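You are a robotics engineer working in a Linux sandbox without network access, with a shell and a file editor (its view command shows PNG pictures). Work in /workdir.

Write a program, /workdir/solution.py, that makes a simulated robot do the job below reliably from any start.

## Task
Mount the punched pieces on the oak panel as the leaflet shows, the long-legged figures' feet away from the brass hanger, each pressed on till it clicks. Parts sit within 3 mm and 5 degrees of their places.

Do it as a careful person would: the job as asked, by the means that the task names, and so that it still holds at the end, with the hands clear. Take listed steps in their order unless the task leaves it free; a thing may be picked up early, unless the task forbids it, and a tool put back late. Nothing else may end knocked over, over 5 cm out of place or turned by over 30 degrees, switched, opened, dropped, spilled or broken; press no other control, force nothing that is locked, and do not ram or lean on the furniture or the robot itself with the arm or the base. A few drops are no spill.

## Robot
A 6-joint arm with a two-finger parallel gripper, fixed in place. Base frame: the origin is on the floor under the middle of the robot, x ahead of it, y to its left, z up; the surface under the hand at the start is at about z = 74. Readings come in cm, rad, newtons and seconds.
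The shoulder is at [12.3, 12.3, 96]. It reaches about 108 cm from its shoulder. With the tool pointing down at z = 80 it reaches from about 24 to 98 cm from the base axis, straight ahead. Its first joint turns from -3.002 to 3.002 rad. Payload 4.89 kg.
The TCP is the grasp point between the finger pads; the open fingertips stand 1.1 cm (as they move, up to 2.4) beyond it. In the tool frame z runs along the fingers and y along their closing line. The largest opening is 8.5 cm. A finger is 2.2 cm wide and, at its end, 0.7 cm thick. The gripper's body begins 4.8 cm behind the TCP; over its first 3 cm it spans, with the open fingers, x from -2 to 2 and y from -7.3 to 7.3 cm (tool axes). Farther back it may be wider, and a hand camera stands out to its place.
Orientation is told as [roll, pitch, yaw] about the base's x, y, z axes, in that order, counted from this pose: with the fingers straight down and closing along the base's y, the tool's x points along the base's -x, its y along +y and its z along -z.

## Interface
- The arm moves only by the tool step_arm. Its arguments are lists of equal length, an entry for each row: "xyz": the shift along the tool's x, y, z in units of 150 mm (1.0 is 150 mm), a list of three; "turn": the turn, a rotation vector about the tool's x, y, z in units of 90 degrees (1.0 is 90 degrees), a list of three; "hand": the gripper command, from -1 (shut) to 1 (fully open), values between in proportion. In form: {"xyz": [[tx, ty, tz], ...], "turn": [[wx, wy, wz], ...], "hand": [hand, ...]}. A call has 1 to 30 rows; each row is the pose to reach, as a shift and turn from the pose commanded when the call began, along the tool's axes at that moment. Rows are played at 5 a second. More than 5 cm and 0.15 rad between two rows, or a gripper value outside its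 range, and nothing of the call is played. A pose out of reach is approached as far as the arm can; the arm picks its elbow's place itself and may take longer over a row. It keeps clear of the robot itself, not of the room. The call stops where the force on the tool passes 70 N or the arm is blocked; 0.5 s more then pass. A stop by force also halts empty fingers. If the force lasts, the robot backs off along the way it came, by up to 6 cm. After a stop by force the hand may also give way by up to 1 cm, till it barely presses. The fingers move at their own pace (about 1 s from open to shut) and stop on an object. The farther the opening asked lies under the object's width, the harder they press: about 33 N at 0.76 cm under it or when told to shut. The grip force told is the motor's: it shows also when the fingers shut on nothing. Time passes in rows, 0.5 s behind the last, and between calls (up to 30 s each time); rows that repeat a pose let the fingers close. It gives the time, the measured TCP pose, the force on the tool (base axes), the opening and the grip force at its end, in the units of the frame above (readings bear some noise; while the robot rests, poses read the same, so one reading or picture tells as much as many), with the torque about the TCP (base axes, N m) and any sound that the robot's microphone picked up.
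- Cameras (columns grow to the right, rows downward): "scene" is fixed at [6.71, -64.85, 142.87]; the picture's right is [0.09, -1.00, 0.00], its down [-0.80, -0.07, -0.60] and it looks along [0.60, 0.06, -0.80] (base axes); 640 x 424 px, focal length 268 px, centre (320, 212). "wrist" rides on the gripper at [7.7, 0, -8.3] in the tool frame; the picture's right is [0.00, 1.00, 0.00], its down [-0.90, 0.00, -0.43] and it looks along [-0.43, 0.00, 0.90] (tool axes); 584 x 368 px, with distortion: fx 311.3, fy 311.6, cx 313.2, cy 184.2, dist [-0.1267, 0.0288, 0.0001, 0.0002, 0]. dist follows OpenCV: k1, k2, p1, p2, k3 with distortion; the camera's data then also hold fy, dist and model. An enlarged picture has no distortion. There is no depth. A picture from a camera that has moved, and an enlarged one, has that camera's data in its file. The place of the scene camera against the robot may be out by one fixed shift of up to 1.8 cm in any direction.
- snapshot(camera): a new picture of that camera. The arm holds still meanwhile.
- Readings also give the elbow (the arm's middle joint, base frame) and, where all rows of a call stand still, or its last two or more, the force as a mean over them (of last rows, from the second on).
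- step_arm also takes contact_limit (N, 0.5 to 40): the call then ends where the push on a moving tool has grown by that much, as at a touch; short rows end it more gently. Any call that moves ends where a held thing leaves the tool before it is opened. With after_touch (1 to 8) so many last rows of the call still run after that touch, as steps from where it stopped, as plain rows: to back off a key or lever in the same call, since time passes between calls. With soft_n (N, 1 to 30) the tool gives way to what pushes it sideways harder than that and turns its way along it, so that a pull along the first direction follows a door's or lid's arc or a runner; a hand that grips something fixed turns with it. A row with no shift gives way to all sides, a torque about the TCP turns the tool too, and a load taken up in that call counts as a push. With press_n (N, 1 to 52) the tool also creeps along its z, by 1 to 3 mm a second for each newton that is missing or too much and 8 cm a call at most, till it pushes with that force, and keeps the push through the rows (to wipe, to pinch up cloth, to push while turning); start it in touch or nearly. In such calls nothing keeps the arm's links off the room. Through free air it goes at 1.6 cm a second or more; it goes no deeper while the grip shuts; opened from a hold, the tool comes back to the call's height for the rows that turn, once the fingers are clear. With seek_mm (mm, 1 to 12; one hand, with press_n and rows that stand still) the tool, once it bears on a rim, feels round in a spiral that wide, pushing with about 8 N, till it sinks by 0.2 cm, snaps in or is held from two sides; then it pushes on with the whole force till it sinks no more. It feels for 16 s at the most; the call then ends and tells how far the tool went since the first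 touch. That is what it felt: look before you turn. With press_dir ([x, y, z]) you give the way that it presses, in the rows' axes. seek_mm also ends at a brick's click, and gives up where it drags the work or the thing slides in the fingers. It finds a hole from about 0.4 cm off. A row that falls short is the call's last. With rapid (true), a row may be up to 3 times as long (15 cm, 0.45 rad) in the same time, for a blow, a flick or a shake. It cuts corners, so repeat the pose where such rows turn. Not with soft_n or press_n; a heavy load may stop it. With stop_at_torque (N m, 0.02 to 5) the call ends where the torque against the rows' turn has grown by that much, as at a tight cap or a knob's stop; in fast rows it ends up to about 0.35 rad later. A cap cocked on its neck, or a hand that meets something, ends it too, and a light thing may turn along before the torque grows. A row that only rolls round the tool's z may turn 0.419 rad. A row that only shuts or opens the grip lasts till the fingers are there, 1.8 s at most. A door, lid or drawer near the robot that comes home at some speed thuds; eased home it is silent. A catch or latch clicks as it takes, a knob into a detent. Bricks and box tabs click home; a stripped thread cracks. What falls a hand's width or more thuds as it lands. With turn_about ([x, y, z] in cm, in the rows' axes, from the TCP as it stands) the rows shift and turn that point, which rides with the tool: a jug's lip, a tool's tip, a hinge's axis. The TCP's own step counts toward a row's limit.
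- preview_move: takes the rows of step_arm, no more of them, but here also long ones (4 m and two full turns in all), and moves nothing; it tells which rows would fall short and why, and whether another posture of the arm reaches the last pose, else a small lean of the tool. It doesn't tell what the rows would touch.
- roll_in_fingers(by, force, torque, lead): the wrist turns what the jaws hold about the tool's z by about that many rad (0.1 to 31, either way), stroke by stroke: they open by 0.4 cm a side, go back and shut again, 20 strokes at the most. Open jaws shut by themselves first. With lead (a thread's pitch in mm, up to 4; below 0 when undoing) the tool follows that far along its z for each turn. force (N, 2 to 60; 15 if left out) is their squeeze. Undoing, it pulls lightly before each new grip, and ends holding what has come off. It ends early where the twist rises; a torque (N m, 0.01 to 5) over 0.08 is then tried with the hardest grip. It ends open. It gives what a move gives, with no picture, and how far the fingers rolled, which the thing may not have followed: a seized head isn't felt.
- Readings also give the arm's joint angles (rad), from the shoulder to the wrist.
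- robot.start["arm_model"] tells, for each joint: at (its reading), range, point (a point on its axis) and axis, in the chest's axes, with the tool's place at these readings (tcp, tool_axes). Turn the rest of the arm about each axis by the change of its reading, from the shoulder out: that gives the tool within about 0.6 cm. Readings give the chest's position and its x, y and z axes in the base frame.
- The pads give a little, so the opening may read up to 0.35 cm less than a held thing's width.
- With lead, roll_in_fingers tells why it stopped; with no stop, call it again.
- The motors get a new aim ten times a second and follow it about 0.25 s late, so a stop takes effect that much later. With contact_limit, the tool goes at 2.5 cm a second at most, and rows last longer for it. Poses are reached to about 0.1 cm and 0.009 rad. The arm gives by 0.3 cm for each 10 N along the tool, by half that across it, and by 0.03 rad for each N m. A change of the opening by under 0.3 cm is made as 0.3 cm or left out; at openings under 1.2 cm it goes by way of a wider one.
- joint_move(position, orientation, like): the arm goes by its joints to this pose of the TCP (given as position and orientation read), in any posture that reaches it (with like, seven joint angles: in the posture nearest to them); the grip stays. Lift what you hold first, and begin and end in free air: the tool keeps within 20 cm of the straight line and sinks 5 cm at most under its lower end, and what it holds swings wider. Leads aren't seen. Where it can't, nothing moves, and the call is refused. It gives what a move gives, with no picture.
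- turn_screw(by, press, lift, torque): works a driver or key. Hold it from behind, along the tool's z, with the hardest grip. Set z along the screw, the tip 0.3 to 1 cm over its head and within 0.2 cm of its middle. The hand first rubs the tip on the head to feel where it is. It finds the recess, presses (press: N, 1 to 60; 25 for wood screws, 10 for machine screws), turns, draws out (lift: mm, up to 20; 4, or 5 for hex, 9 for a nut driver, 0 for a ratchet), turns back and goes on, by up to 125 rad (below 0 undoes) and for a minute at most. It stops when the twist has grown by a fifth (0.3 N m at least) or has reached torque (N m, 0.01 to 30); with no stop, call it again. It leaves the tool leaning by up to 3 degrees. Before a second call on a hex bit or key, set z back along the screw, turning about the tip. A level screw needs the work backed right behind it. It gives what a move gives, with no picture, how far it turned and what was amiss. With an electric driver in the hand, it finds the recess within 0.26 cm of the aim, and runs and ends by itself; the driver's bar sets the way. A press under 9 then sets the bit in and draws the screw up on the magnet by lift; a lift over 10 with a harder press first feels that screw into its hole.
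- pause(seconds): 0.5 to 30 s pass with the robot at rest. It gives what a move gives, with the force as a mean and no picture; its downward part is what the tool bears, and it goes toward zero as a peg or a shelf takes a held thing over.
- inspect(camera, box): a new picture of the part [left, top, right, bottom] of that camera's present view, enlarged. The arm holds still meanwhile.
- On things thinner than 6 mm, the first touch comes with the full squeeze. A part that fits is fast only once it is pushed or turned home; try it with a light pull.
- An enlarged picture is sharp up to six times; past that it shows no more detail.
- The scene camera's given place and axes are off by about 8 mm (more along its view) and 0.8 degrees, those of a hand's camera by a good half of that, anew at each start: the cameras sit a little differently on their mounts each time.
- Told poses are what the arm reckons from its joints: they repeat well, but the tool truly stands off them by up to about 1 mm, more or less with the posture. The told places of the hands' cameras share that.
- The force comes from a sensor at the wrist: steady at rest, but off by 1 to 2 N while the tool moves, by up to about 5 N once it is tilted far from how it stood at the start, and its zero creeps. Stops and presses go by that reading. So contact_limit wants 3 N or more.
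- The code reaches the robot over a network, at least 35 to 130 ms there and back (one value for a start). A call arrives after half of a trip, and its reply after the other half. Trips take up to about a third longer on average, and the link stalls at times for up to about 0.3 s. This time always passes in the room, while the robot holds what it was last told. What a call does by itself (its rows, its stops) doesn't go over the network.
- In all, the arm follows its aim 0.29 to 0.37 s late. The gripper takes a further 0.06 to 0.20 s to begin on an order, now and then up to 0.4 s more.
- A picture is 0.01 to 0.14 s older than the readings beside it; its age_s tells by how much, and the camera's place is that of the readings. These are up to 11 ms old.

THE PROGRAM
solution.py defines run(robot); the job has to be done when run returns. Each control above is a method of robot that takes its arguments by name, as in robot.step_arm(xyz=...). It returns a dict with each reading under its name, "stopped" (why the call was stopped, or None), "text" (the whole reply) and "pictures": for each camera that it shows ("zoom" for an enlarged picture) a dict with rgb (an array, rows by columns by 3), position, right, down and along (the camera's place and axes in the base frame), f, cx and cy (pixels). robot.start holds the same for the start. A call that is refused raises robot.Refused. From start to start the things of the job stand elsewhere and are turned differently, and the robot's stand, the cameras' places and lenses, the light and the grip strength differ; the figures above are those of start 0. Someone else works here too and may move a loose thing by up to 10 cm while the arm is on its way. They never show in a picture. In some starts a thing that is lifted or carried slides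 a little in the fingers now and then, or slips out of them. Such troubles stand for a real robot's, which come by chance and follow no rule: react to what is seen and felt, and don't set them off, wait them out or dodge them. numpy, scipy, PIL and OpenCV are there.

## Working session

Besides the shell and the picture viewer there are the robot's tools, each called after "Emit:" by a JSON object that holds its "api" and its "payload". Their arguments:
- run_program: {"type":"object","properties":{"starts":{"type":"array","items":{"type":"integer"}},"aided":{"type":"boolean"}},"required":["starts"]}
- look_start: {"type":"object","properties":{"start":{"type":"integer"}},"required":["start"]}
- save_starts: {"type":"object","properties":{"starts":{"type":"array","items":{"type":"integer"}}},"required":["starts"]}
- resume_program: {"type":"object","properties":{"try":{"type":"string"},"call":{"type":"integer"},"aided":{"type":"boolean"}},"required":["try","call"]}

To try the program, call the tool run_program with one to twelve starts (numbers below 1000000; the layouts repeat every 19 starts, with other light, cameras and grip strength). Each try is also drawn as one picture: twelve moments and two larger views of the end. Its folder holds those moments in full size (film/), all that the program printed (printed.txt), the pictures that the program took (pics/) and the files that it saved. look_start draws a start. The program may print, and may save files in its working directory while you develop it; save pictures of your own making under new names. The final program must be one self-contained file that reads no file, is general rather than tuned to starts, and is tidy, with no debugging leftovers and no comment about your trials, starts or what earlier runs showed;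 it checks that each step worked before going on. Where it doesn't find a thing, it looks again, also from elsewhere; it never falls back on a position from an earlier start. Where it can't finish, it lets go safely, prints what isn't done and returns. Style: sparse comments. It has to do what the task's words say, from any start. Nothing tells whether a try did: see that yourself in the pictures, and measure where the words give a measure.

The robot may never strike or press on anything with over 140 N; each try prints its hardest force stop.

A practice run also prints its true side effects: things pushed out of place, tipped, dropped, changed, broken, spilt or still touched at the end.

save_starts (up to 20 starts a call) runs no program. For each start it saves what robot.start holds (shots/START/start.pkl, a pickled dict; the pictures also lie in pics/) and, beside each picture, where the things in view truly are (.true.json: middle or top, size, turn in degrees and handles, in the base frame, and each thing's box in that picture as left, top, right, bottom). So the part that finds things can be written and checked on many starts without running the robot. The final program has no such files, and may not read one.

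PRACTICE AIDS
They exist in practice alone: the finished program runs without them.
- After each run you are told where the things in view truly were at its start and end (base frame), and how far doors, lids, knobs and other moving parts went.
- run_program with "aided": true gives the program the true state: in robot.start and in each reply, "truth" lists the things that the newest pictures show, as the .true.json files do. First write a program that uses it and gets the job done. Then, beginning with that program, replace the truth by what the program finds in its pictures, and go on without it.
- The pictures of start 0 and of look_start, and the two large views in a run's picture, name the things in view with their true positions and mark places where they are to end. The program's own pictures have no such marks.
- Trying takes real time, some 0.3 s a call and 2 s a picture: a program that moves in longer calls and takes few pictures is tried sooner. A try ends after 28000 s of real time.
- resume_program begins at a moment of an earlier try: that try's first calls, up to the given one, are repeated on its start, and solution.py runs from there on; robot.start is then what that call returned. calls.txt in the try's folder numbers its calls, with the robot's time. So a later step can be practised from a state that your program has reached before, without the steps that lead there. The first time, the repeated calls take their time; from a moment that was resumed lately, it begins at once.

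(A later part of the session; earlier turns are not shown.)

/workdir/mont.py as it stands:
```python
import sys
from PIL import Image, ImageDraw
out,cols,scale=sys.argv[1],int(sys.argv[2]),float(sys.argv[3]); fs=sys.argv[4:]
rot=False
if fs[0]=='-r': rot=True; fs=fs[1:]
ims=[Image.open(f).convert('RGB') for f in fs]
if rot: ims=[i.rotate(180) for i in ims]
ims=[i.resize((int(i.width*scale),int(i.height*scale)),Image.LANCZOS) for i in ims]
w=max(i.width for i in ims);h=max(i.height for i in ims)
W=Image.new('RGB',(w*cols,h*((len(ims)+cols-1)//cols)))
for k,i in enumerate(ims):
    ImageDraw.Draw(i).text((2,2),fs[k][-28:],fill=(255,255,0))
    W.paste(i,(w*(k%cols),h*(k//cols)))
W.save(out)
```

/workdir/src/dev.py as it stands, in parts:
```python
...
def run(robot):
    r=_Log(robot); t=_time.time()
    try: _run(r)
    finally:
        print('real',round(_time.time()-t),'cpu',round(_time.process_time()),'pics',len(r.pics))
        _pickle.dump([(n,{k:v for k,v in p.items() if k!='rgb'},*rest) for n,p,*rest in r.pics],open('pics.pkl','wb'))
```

Emit:
{"api": "run_program", "payload": {"starts": [1], "aided": true}}

```text
start 1: the program ran to its end; ended at 482 s after 277 calls; force stops 0; side effects: none; picture: runs/006_start1/film.png
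truly, at the start (base frame, cm): oak panel middle [47.4, -23.5, 75.7], turned -135.0 degrees; diamond border middle [58.8, 2.8, 75.5], turned 106.0 degrees; diamond border middle [25.6, -18.5, 75.5], turned 42.0 degrees; red ladder strip middle [56.7, -7.4, 75.5], turned -135.0 degrees; red ladder strip middle [64.4, 15.0, 75.5], turned 126.0 degrees; red ladder strip middle [19.7, -44.1, 75.5], turned -20.0 degrees; red ladder strip middle [34.9, -34.4, 75.5], turned -128.0 degrees; yellow ladder strip middle [69.4, 5.4, 75.5], turned -139.0 degrees; yellow ladder strip middle [27.7, -36.4, 75.5], turned 40.0 degrees; horned figure block middle [83.9, 7.1, 76.3], turned 82.0 degrees; horned figure block middle [24.9, -63.8, 76.3], turned 14.0 degrees; long-legged figure block middle [73.8, -7.5, 76.1], turned 104.0 degrees; long-legged figure block middle [35.2, -45.9, 76.1], turned 21.0 degrees; teal project board middle [46.2, -22.3, 74.3], turned -135.0 degrees; panel leaflet middle [67.5, -47.8, 87.3], turned -138.0 degrees
truly, at the end (base frame, cm): oak panel middle [47.3, -23.5, 75.7], turned -134.0 degrees; diamond border middle [54.2, -30.2, 77.1], turned 46.0 degrees; diamond border middle [38.8, -15.1, 77.1], turned 46.0 degrees; red ladder strip middle [48.8, -13.4, 77.1], turned -134.0 degrees; red ladder strip middle [37.4, -25.1, 77.1], turned 45.0 degrees; red ladder strip middle [55.7, -20.2, 77.1], turned 46.0 degrees; red ladder strip middle [44.3, -31.9, 77.1], turned -134.0 degrees; yellow ladder strip middle [43.1, -19.3, 77.1], turned -135.0 degrees; yellow ladder strip middle [50.0, -26.0, 77.1], turned 46.0 degrees; horned figure block middle [83.9, 7.1, 76.3], turned 81.0 degrees; horned figure block middle [52.8, -23.1, 77.9], turned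 -134.0 degrees; long-legged figure block middle [40.2, -22.2, 77.7], turned -134.0 degrees; long-legged figure block middle [35.2, -45.9, 76.1], turned 21.0 degrees; teal project board middle [46.3, -22.4, 74.3], turned -135.0 degrees; panel leaflet middle [67.5, -47.8, 87.3], turned -138.0 degrees
6] T[-0.01, 0.06, -0.01] g5.4/32.2
  #260 snapshot pic54
held [ 0.23  0.19 -1.01] yaw-0.1 rp[-0.41 -0.16] 0.99 0.99
panel [-0.04 -0.01  0.  ] yaw0.4 rp[-0. -0.] 3.0
  #261 t456.4 n2  p[40.1, -22.08, 84.06] o[0.002, 0.007, -0.761] F[0.0, -0.1, -0.3] T[0.03, -0.01, -0.01] g5.4/31.6
  #262 t457.5 n2  p[40.2, -22.13, 84.03] o[0.002, 0.007, -0.77] F[-0.1, 0.3, -0.3] T[-0.04, -0.02, 0.0] g5.4/31.9
  #263 t458.6 n2  p[40.09, -22.11, 83.93] o[0.014, 0.001, -0.77] F[0.1, 0.1, -0.3] T[0.0, 0.02, 0.0] g5.4/31.4
above [-0.03 -0.02  3.73] yaw-0.1 rp[ 0.47 -0.28]
  #264 t460.7 n7 {'contact_limit': 4} p[40.15, -22.09, 81.24] o[0.002, 0.009, -0.77] F[0.0, -0.2, -0.1] T[0.02, -0.02, 0.0] g5.4/31.9
near [-0.    0.03  1.03] yaw-0.1 rp[-0.22  0.17]
  #265 t463.8 n14 {'contact_limit': 4} p[40.11, -22.04, 80.24] o[0.005, 0.004, -0.763] F[-0.2, 1.6, -1.9] T[-0.03, -0.19, -0.06] g5.4/32.1 heard: snap stopped in row 12: touch
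touch [-0.06  0.04  0.03] yaw0.3 rp[-0.05 -0.11]
  #266 t465.7 n6 {'press_n': 8} p[40.11, -22.04, 80.24] o[0.005, 0.004, -0.763] F[-0.36, 5.17, 7.54] T[0.05, -0.1, -0.06] g5.4/32.0
press8 [-0.06  0.04  0.03] yaw0.3 rp[-0.05 -0.11]
  #267 t467.6 n6 {'press_n': 14} p[40.11, -22.05, 80.24] o[0.004, 0.004, -0.763] F[-1.06, 6.33, 13.15] T[0.03, -0.1, -0.06] g5.4/32.6
press14 [-0.05  0.03  0.03] yaw0.3 rp[-0.11 -0.11]
  #268 t469.5 n6 {'press_n': 20} p[40.11, -22.06, 80.2] o[0.007, 0.004, -0.763] F[-1.61, 7.17, 18.78] T[0.17, -0.01, -0.02] g5.4/32.2
press20 [-0.04  0.03 -0.01] yaw0.3 rp[ 0.07 -0.11]
  #269 t471.4 n6 {'press_n': 26} p[40.14, -22.1, 79.98] o[0.003, 0.003, -0.765] F[-1.79, 8.04, 23.13] T[0.1, 0.07, -0.08] g5.4/31.8
press26 [ 0.01  0.02 -0.23] yaw0.1 rp[-0.16 -0.17]
  #270 t473.1 n5 {'press_n': 2} p[40.14, -22.11, 79.98] o[0.003, 0.003, -0.765] F[0.07, 4.29, 4.45] T[-0.06, -0.01, -0.08] g5.4/31.8
ease [ 0.01  0.01 -0.23] yaw0.1 rp[-0.16 -0.17]
  #271 t475.4 n4  p[40.14, -22.1, 79.98] o[0.003, 0.003, -0.765] F[-0.2, 0.06, 0.79] T[0.03, 0.01, 0.02] g6.12/0.1
  #272 t477.1 n5  p[40.05, -22.13, 87.15] o[0.009, 0.01, -0.765] F[-0.15, 0.26, 0.09] T[-0.03, 0.01, -0.02] g6.12/0.1
  #273 snapshot pic55
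placed [-0.06 -0.01  0.03] yaw0.3 rp[ 0.23 -0.4 ] 0.997 1.0
  #274 t479.2 n6  p[48.46, -24.34, 97.84] o[-0.002, 0.401, -0.797] F[0.27, 0.53, 0.61] T[0.05, 0.09, 0.03] g6.12/0.0
  #275 snapshot pic56
  #276 t482.0 n10  p[47.0, -23.98, 104.03] o[0.001, -0.553, -0.835] F[-1.73, 0.48, 0.48] T[-0.05, -0.23, 0.02] g8.52/0.1
  #277 inspect pic57
real 514 cpu 15 pics 58
```

```bash
cd /workdir; f=runs/006_start1/printed.txt; sed -n '1,/=====/p' $f | grep -v '#'; awk '/=====/{n++} n==1' $f | cut -c1-190; awk '/=====/{n++} n>1' $f | grep -E "=====|^held|^panel|^near|^touch|^placed|heard" | cut -c1-190
```

```text
[ 46.25 -22.    76.2 ] yaw135.2 rp[0. 0.]
[ 46.46 -22.13  76.11] yaw135.6 rp[0. 0.] 39.0 -0.9528130671506352
panel [ 46.75 -22.57  76.17] yaw-44.5 rp[-0.08  0.19] mount [-0.14  0.48 -0.05] yaw0.1 rp[-0.06  0.08] 131.0
-20 diamond border [ 24.09 -19.83  76.36] yaw41.8 rp[ 3.34 -0.02] 0.88
-20 red ladder strip [ 35.07 -34.33  76.23] yaw142.2 rp[-0.67  0.89] 0.98
-20 red ladder strip [ 19.92 -44.02  76.35] yaw70.4 rp[-0.22  0.23] 0.58
-20 yellow ladder strip [ 27.92 -36.29  76.36] yaw129.8 rp[-1.87  0.01] 0.99
-20 long-legged figure block [ 35.37 -45.59  77.94] yaw111.3 rp[-0.17 -0.94] 1.0
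-37 red ladder strip [ 35.11 -34.23  76.28] yaw141.8 rp[0.07 0.73] 0.98
-37 red ladder strip [ 19.92 -43.96  76.36] yaw70.3 rp[ 2.37 -0.26] 0.99
-37 yellow ladder strip [ 27.92 -36.24  76.42] yaw129.7 rp[ 1.92 -0.03] 0.99
-37 horned figure block [ 25.12 -63.64  78.  ] yaw103.7 rp[-0.15  0.04] 1.0
-37 long-legged figure block [ 35.36 -45.7   77.77] yaw111.3 rp[-0.53 -0.27] 1.0
20 diamond border [58.9   2.92 76.34] yaw105.9 rp[-2.8   0.05] 1.0
20 red ladder strip [64.48 15.2  76.28] yaw36.2 rp[-0.05 -0.2 ] 0.98
20 red ladder strip [56.87 -7.32 76.29] yaw135.5 rp[1.06 0.76] 0.98
20 red ladder strip [ 35.03 -34.46  76.37] yaw142.3 rp[-0.21  0.13] 0.97
20 long-legged figure block [73.82 -7.34 77.74] yaw-166.2 rp[-0.03 -0.32] 1.0
37 diamond border [58.86  2.84 76.31] yaw106.0 rp[ 3.3  -0.02] 1.0
37 red ladder strip [56.84 -7.39 76.34] yaw135.6 rp[-0.8   0.22] 0.98
37 red ladder strip [64.42 15.07 76.37] yaw36.3 rp[-0.3   0.39] 0.98
37 yellow ladder strip [69.47  5.49 76.31] yaw131.5 rp[3.31 0.48] 0.99
37 horned figure block [83.91  7.25 78.  ] yaw171.7 rp[-0.14 -0.18] 0.99
37 long-legged figure block [73.87 -7.36 77.68] yaw-166.5 rp[ 0.32 -0.93] 0.89
12
===== diamond border
===== diamond border
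  #17 t41.9 n12  p[58.67, 4.24, 84.74] o[-0.049, 0.002, -1.286] F[0.36, -0.08, 0.18] T[0.01, 0.03, 0.01] g3.04/0.2
  #18 snapshot pic8
see [58.91  2.86 76.38] yaw-74.1 rp[-0.24  0.14] 0.995 1.0
  #19 t43.5 n4  p[58.48, 4.29, 80.91] o[-0.01, 0.003, -1.296] F[0.44, 0.17, 0.2] T[-0.01, 0.04, 0.02] g3.04/0.2
  #20 snapshot pic9
see [58.92  2.85 76.39] yaw-74.0 rp[-0.13  0.08] 0.992 1.0
  #21 t44.9 n3  p[58.52, 4.3, 80.38] o[-0.003, -0.002, -1.297] F[0.2, -0.01, 0.35] T[0.02, 0.03, 0.02] g3.04/0.0
  #22 t47.0 n7 {'contact_limit': 5} p[58.53, 4.3, 77.9] o[0.002, 0.004, -1.288] F[0.2, -0.1, 0.6] T[0.01, 0.03, 0.01] g3.04/0.1
  #23 t49.1 n5  p[58.53, 4.3, 77.91] o[0.002, 0.004, -1.288] F[0.26, 0.0, 0.91] T[0.02, 0.04, 0.01] g2.16/32.4
expect [ 1.51 -0.03 -1.52] yaw-0.2 rp[-0.25 -0.15]
  #24 t52.6 n14  p[55.51, -29.13, 83.62] o[-0.005, -0.002, -2.348] F[0.07, -0.31, 0.07] T[-0.05, 0.02, 0.01] g2.16/32.0
  #25 snapshot pic10
held [ 1.36  0.06 -1.49] yaw0.1 rp[-0.53  0.1 ] 0.943 0.87
panel [-0.02 -0.03  0.  ] yaw0.0 rp[-0. -0.] 13.0
  #26 t53.9 n2  p[55.35, -29.04, 83.26] o[0.005, -0.007, -2.347] F[0.3, 0.3, 0.1] T[-0.02, 0.02, 0.03] g2.16/32.7
  #27 t55.0 n2  p[55.41, -29.13, 83.26] o[0.012, 0.005, -2.348] F[0.0, 0.3, 0.2] T[-0.03, 0.01, 0.01] g2.16/33.3
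above [-0.06  0.06  3.82] yaw0.0 rp[0.34 0.46]
  #28 t57.3 n8 {'contact_limit': 4} p[55.25, -29.1, 80.36] o[0.005, -0.007, -2.347] F[0.2, -0.3, 0.3] T[0.06, 0.02, 0.01] g2.16/32.4
  #29 t58.4 n2  p[55.36, -29.16, 80.47] o[0.005, -0.007, -2.347] F[0.1, -0.1, 0.0] T[0.03, 0.0, -0.01] g2.16/33.2
near [0.01 0.04 1.05] yaw0.1 rp[-0.06 -0.22]
  #30 t61.4 n14 {'contact_limit': 4} p[55.36, -29.15, 79.65] o[0.005, -0.002, -2.347] F[0.1, 0.0, 1.4] T[0.0, -0.01, 0.02] g2.16/32.3 stopped in row 12: touch
touch [-0.    0.04  0.22] yaw0.1 rp[-0.06  0.06]
  #31 t63.3 n6 {'press_n': 8} p[55.37, -29.16, 79.6] o[0.005, 0.002, -2.347] F[-1.14, 0.8, 6.33] T[0.12, -0.03, 0.03] g2.16/32.6
press8 [-0.01  0.05  0.17] yaw0.1 rp[-0.06  0.29]
  #32 t65.2 n6 {'press_n': 14} p[55.36, -29.14, 79.59] o[0.005, -0.002, -2.347] F[-2.28, 2.24, 13.24] T[0.09, 0.06, 0.02] g2.16/33.1
press14 [-0.01  0.03  0.16] yaw0.1 rp[-0.06  0.06]
  #33 t67.1 n6 {'press_n': 20} p[55.34, -29.12, 79.48] o[0.005, -0.004, -2.349] F[-3.45, 3.46, 18.45] T[0.08, 0.08, 0.01] g2.16/32.1 heard: snap
press20 [-0.01 -0.    0.05] yaw-0.0 rp[-0.06 -0.05]
  #34 t69.0 n6 {'press_n': 26} p[55.34, -29.13, 79.26] o[0.007, -0.003, -2.349] F[-3.88, 4.05, 23.26] T[0.12, 0.11, -0.01] g2.16/33.6
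press26 [-0.    0.01 -0.17] yaw-0.0 rp[0.06 0.  ]
  #35 t70.7 n5 {'press_n': 2} p[55.33, -29.13, 79.25] o[0.005, -0.004, -2.349] F[-0.49, 0.57, 5.2] T[-0.01, -0.04, 0.01] g2.16/32.7
ease [ 0.    0.   -0.18] yaw-0.0 rp[-0.06 -0.05]
  #36 t72.6 n4  p[55.31, -29.12, 79.17] o[0.005, -0.004, -2.348] F[-0.34, 0.36, 1.8] T[0.04, -0.02, 0.02] g2.84/0.1
  #37 t74.3 n5  p[55.33, -29.14, 86.43] o[0.005, -0.004, -2.349] F[-0.12, 0.19, 0.14] T[0.0, -0.03, 0.0] g2.88/0.1
  #38 snapshot pic11
placed [0.03 0.02 0.03] yaw0.0 rp[0.09 0.16] 0.995 1.0
===== diamond border
held [ 1.45  0.05 -1.51] yaw0.1 rp[-0.12  0.05] 0.969 0.86
panel [-0.    0.01 -0.  ] yaw-0.0 rp[ 0. -0.] 10.0
near [ 0.02 -0.01  1.01] yaw-0.2 rp[-0.17  0.13]
touch [ 0.04 -0.03  0.15] yaw-0.2 rp[0.18 0.01]
  #55 t101.4 n6 {'press_n': 20} p[40.04, -13.92, 79.48] o[0.001, -0.004, -2.349] F[-3.06, 3.59, 18.02] T[0.1, 0.15, 0.02] g2.16/31.6 heard: snap
placed [ 0.01 -0.   -0.01] yaw0.0 rp[0.06 0.17] 0.994 1.0
===== red ladder strip
held [ 0.19  0.15 -1.52] yaw0.1 rp[-0.02  0.18] 0.856 0.99
panel [ 0.04 -0.04  0.02] yaw-0.1 rp[ 0. -0.] 10.0
near [-0.02  0.02  1.01] yaw-0.1 rp[-0.17 -0.12]
touch [0.01 0.03 0.18] yaw0.3 rp[0.06 0.39]
  #77 t137.7 n6 {'press_n': 20} p[55.72, -20.18, 79.51] o[0.0, 0.005, -0.773] F[-3.17, 2.63, 18.3] T[0.0, 0.02, 0.02] g2.52/33.2 heard: snap
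placed [-0.03  0.02  0.05] yaw0.3 rp[ 0.03 -0.06] 0.989 1.0
===== red ladder strip
held [ 0.05  0.17 -1.45] yaw0.2 rp[0.15 0.13] 0.807 0.98
panel [ 0.03 -0.02  0.02] yaw-0.0 rp[ 0. -0.] 9.0
near [-0.02  0.02  1.05] yaw-0.1 rp[ 0.34 -0.  ]
touch [0.   0.02 0.17] yaw-0.1 rp[ 0.34 -0.  ]
  #97 t168.9 n6 {'press_n': 20} p[44.38, -31.94, 79.43] o[0.002, 0.0, -0.782] F[-2.07, 3.55, 18.69] T[0.08, 0.05, 0.03] g2.52/31.4 heard: snap
placed [-0.   -0.02 -0.01] yaw-0.1 rp[ 0.3  -0.26] 0.987 1.0
===== red ladder strip
held [ 0.03  0.18 -1.56] yaw0.0 rp[-0.12 -0.19] 0.851 0.99
panel [0.03 0.   0.  ] yaw-0.0 rp[-0. -0.] 8.0
near [-0.02  0.04  0.92] yaw0.1 rp[ 0.02 -0.09]
touch [0.05 0.03 0.14] yaw0.1 rp[ 0.02 -0.09]
  #117 t200.3 n6 {'press_n': 20} p[48.95, -13.53, 79.54] o[0.003, 0.005, -0.775] F[-3.51, 2.32, 17.98] T[0.05, 0.09, 0.0] g2.52/31.5 heard: snap
placed [-0.   -0.01 -0.01] yaw0.1 rp[ 0.53 -0.48] 0.988 1.0
===== red ladder strip
held [ 0.01  0.17 -1.44] yaw-0.1 rp[-0.58 -0.63] 0.802 0.98
panel [-0.01  0.01  0.01] yaw0.1 rp[ 0. -0.] 6.0
near [ 0.03 -0.02  0.95] yaw0.0 rp[ 0.42 -0.29]
touch [ 0.05 -0.01  0.1 ] yaw-0.4 rp[-0.1  -0.41]
  #139 t237.0 n6 {'press_n': 20} p[37.49, -25.17, 79.45] o[0.005, 0.012, -0.78] F[-1.53, 3.27, 18.3] T[0.12, 0.01, 0.0] g2.52/31.2 heard: snap
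placed [-0.02 -0.    0.03] yaw-0.2 rp[-0.03  0.07] 0.99 1.0
===== yellow ladder strip
held [ 0.03  0.14 -1.45] yaw0.1 rp[-0.27  0.03] 0.945 0.99
panel [ 0.02 -0.03  0.01] yaw0.1 rp[-0. -0.] 5.0
near [-0.05 -0.01  1.01] yaw-0.2 rp[-0.19  0.07]
touch [-0.01 -0.03  0.19] yaw0.3 rp[-0.19  0.07]
  #160 t270.0 n6 {'press_n': 20} p[50.1, -26.11, 79.48] o[0.002, 0.002, -0.771] F[-3.24, 3.06, 18.54] T[0.15, 0.04, 0.0] g2.52/32.0 heard: snap
placed [-0.01 -0.01  0.04] yaw0.3 rp[-0.03 -0.15] 0.994 1.0
===== yellow ladder strip
held [ 0.07  0.16 -1.37] yaw0.0 rp[0.04 0.07] 0.935 0.98
panel [ 0.02  0.01 -0.  ] yaw0.2 rp[0. 0.] 4.0
near [0.02 0.03 1.01] yaw0.2 rp[ 0.12 -0.12]
touch [ 0.03 -0.03  0.17] yaw-0.3 rp[-0.28 -0.23]
  #180 t303.5 n6 {'press_n': 20} p[43.17, -19.3, 79.37] o[-0.007, -0.002, -0.78] F[-2.82, 3.14, 18.31] T[0.13, 0.12, -0.01] g2.52/30.9 heard: snap
placed [ 0.   -0.03  0.01] yaw-0.3 rp[ 0.19 -0.31] 0.994 1.0
===== horned figure block
held [-0.06  0.19 -0.74] yaw0.1 rp[-0.15  0.03] 0.994 0.98
panel [ 0.05 -0.01  0.  ] yaw0.0 rp[ 0. -0.] 4.0
near [ 0.04 -0.01  0.98] yaw0.3 rp[-0.07 -0.04]
touch [0.02 0.03 0.19] yaw0.3 rp[-0.07 -0.04]
  #200 t342.1 n6 {'press_n': 8} p[52.99, -23.23, 80.36] o[0.002, 0.0, -0.773] F[-1.8, 0.73, 5.82] T[0.01, -0.2, 0.28] g5.4/34.8 heard: snap
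placed [-0.02 -0.04  0.07] yaw0.3 rp[ 0.08 -0.24] 0.997 1.0
===== horned figure block
held [-1.14  0.04 -2.09] yaw0.7 rp[-0.41 -0.18] 0.0 0.0
panel [ 0.05 -0.01 -0.  ] yaw0.1 rp[ 0. -0.] 2.0
near [-0.03 -0.06  0.99] yaw0.2 rp[-0.16 -0.25]
touch [ 0.   -0.04 -0.35] yaw-0.3 rp[-0.15 -0.25]
placed [-0.84 -0.72  0.  ] yaw0.0 rp[-0. -0.] 0.0 0.0
===== long-legged figure block
held [-1.18  0.22 -2.16] yaw-1.6 rp[ 0.58 -0.05] 0.0 0.0
panel [ 0.06 -0.01  0.01] yaw0.1 rp[ 0. -0.] 6.0
near [-0.   -0.    1.02] yaw0.1 rp[ 0.03 -0.14]
touch [-0.04 -0.04 -0.28] yaw0.1 rp[-0.04  0.31]
placed [-1.08  0.72  0.  ] yaw0.0 rp[ 0. -0.] 0.0 0.0
===== long-legged figure block
held [ 0.23  0.19 -1.01] yaw-0.1 rp[-0.41 -0.16] 0.99 0.99
panel [-0.04 -0.01  0.  ] yaw0.4 rp[-0. -0.] 3.0
near [-0.    0.03  1.03] yaw-0.1 rp[-0.22  0.17]
  #265 t463.8 n14 {'contact_limit': 4} p[40.11, -22.04, 80.24] o[0.005, 0.004, -0.763] F[-0.2, 1.6, -1.9] T[-0.03, -0.19, -0.06] g5.4/32.1 heard: snap stopped in row 12: touch
touch [-0.06  0.04  0.03] yaw0.3 rp[-0.05 -0.11]
placed [-0.06 -0.01  0.03] yaw0.3 rp[ 0.23 -0.4 ] 0.997 1.0
```

```bash
cd /workdir; f=runs/006_start1/printed.txt; awk '/=====/{n++;k=0} n>=10&&n<=11&&k++<13' $f | cut -c1-190; cat > pk.py <<'E'
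import sys,glob,subprocess
d=glob.glob(f'runs/{int(sys.argv[1]):03d}_*')[0]
fs=[f for f in sorted(glob.glob(d+'/pics/*.png')) if '/000_' not in f]
idx=[int(a) for a in sys.argv[2:]]
subprocess.run(['python3','mont.py','pics/v.png',str(min(3,len(idx)) if len(idx)!=4 else 2),'1']+[fs[i] for i in idx])
E
python3 pk.py 6 45 49 56 57
```

```text
===== horned figure block
  #208 t359.9 n30  p[82.9, 6.29, 85.72] o[0.0, 0.0, 2.876] F[-0.1, -0.3, 0.2] T[0.06, -0.02, 0.0] g6.12/0.1
  #209 t361.4 n3  p[83.91, 7.43, 85.74] o[-0.002, -0.007, 2.984] F[0.06, -0.05, 0.28] T[0.02, -0.02, -0.01] g6.12/0.0
  #210 snapshot pic44
see [84.    7.24 77.97] yaw171.8 rp[ 0.2  -0.15] 0.996 1.0
  #211 t362.4 n4  p[83.92, 7.43, 84.73] o[-0.002, -0.007, 2.984] F[0.1, -0.3, 0.1] T[0.06, 0.0, 0.02] g6.12/0.1 out of reach, approached as far as the arm can: row 1 (row 1: joint 6 at its e
  #212 snapshot pic45
see [83.98  7.24 77.99] yaw171.8 rp[-0.01 -0.07] 0.996 1.0
  #213 t364.0 n3  p[84.0, 7.38, 81.22] o[0.009, -0.002, 2.985] F[0.3, -0.13, 0.37] T[-0.01, -0.04, 0.0] g6.12/0.0
  #214 t365.7 n7 {'contact_limit': 5} p[84.01, 7.37, 79.81] o[0.009, -0.002, 2.985] F[0.1, -0.1, 0.6] T[0.03, 0.01, 0.02] g6.12/0.1 out of reach, approached as far as the arm can: row 5 (row
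  #215 t367.8 n5  p[84.06, 7.42, 80.08] o[0.007, 0.002, 2.985] F[-0.87, -0.08, 5.01] T[0.05, 0.01, 0.0] g4.32/0.8
expect [ 0.06  0.18 -2.09] yaw0.7 rp[-0.41 -0.18]
  #216 t374.5 n30  p[50.84, -25.35, 84.18] o[0.0, -0.002, -0.414] F[-0.1, 0.0, 0.2] T[0.03, 0.0, -0.01] g4.32/0.1
===== long-legged figure block
  #230 t402.6 n30  p[35.32, -45.75, 85.79] o[-0.014, 0.002, 1.967] F[0.3, 0.1, 0.3] T[0.0, 0.05, 0.01] g6.12/0.1
  #231 t403.5 n1  p[35.15, -45.83, 85.79] o[-0.019, -0.004, 1.96] F[0.1, -0.1, 0.1] T[0.01, 0.02, 0.01] g6.12/0.1
  #232 snapshot pic48
see [ 35.42 -45.75  77.6 ] yaw111.2 rp[-0.16 -0.37] 0.997 1.0
  #233 t404.8 n4  p[35.15, -45.8, 83.66] o[-0.014, -0.002, 1.969] F[0.0, -0.1, 0.4] T[0.01, -0.01, -0.02] g6.12/0.1 out of reach, approached as far as the arm can: row 2 (row 2: joint 6 at i
  #234 snapshot pic49
see [ 35.41 -45.76  77.6 ] yaw111.2 rp[-0.1  -0.25] 0.997 1.0
  #235 t405.8 n3  p[35.02, -45.84, 82.46] o[-0.014, -0.004, 1.96] F[0.1, 0.1, 0.5] T[-0.03, 0.0, 0.01] g6.12/0.1 out of reach, approached as far as the arm can: row 1 (row 1: joint 6 at its 
  #236 t408.1 n10 {'contact_limit': 5} p[35.12, -45.89, 79.75] o[-0.014, -0.004, 1.96] F[0.0, 0.0, 0.4] T[0.0, 0.0, 0.0] g6.12/0.1 out of reach, approached as far as the arm can: row 8 (row 
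  #237 t410.2 n5  p[35.12, -45.89, 79.76] o[-0.012, -0.003, 1.969] F[-0.04, 0.02, 0.82] T[-0.02, 0.0, 0.0] g4.4/0.1
expect [ 0.   -0.29 -2.16] yaw-1.6 rp[ 0.58 -0.05]
  #238 t416.9 n30  p[45.98, -17.35, 84.38] o[-0.003, 0.003, -0.899] F[0.2, -0.1, 0.3] T[0.04, 0.0, 0.0] g4.4/0.1
```

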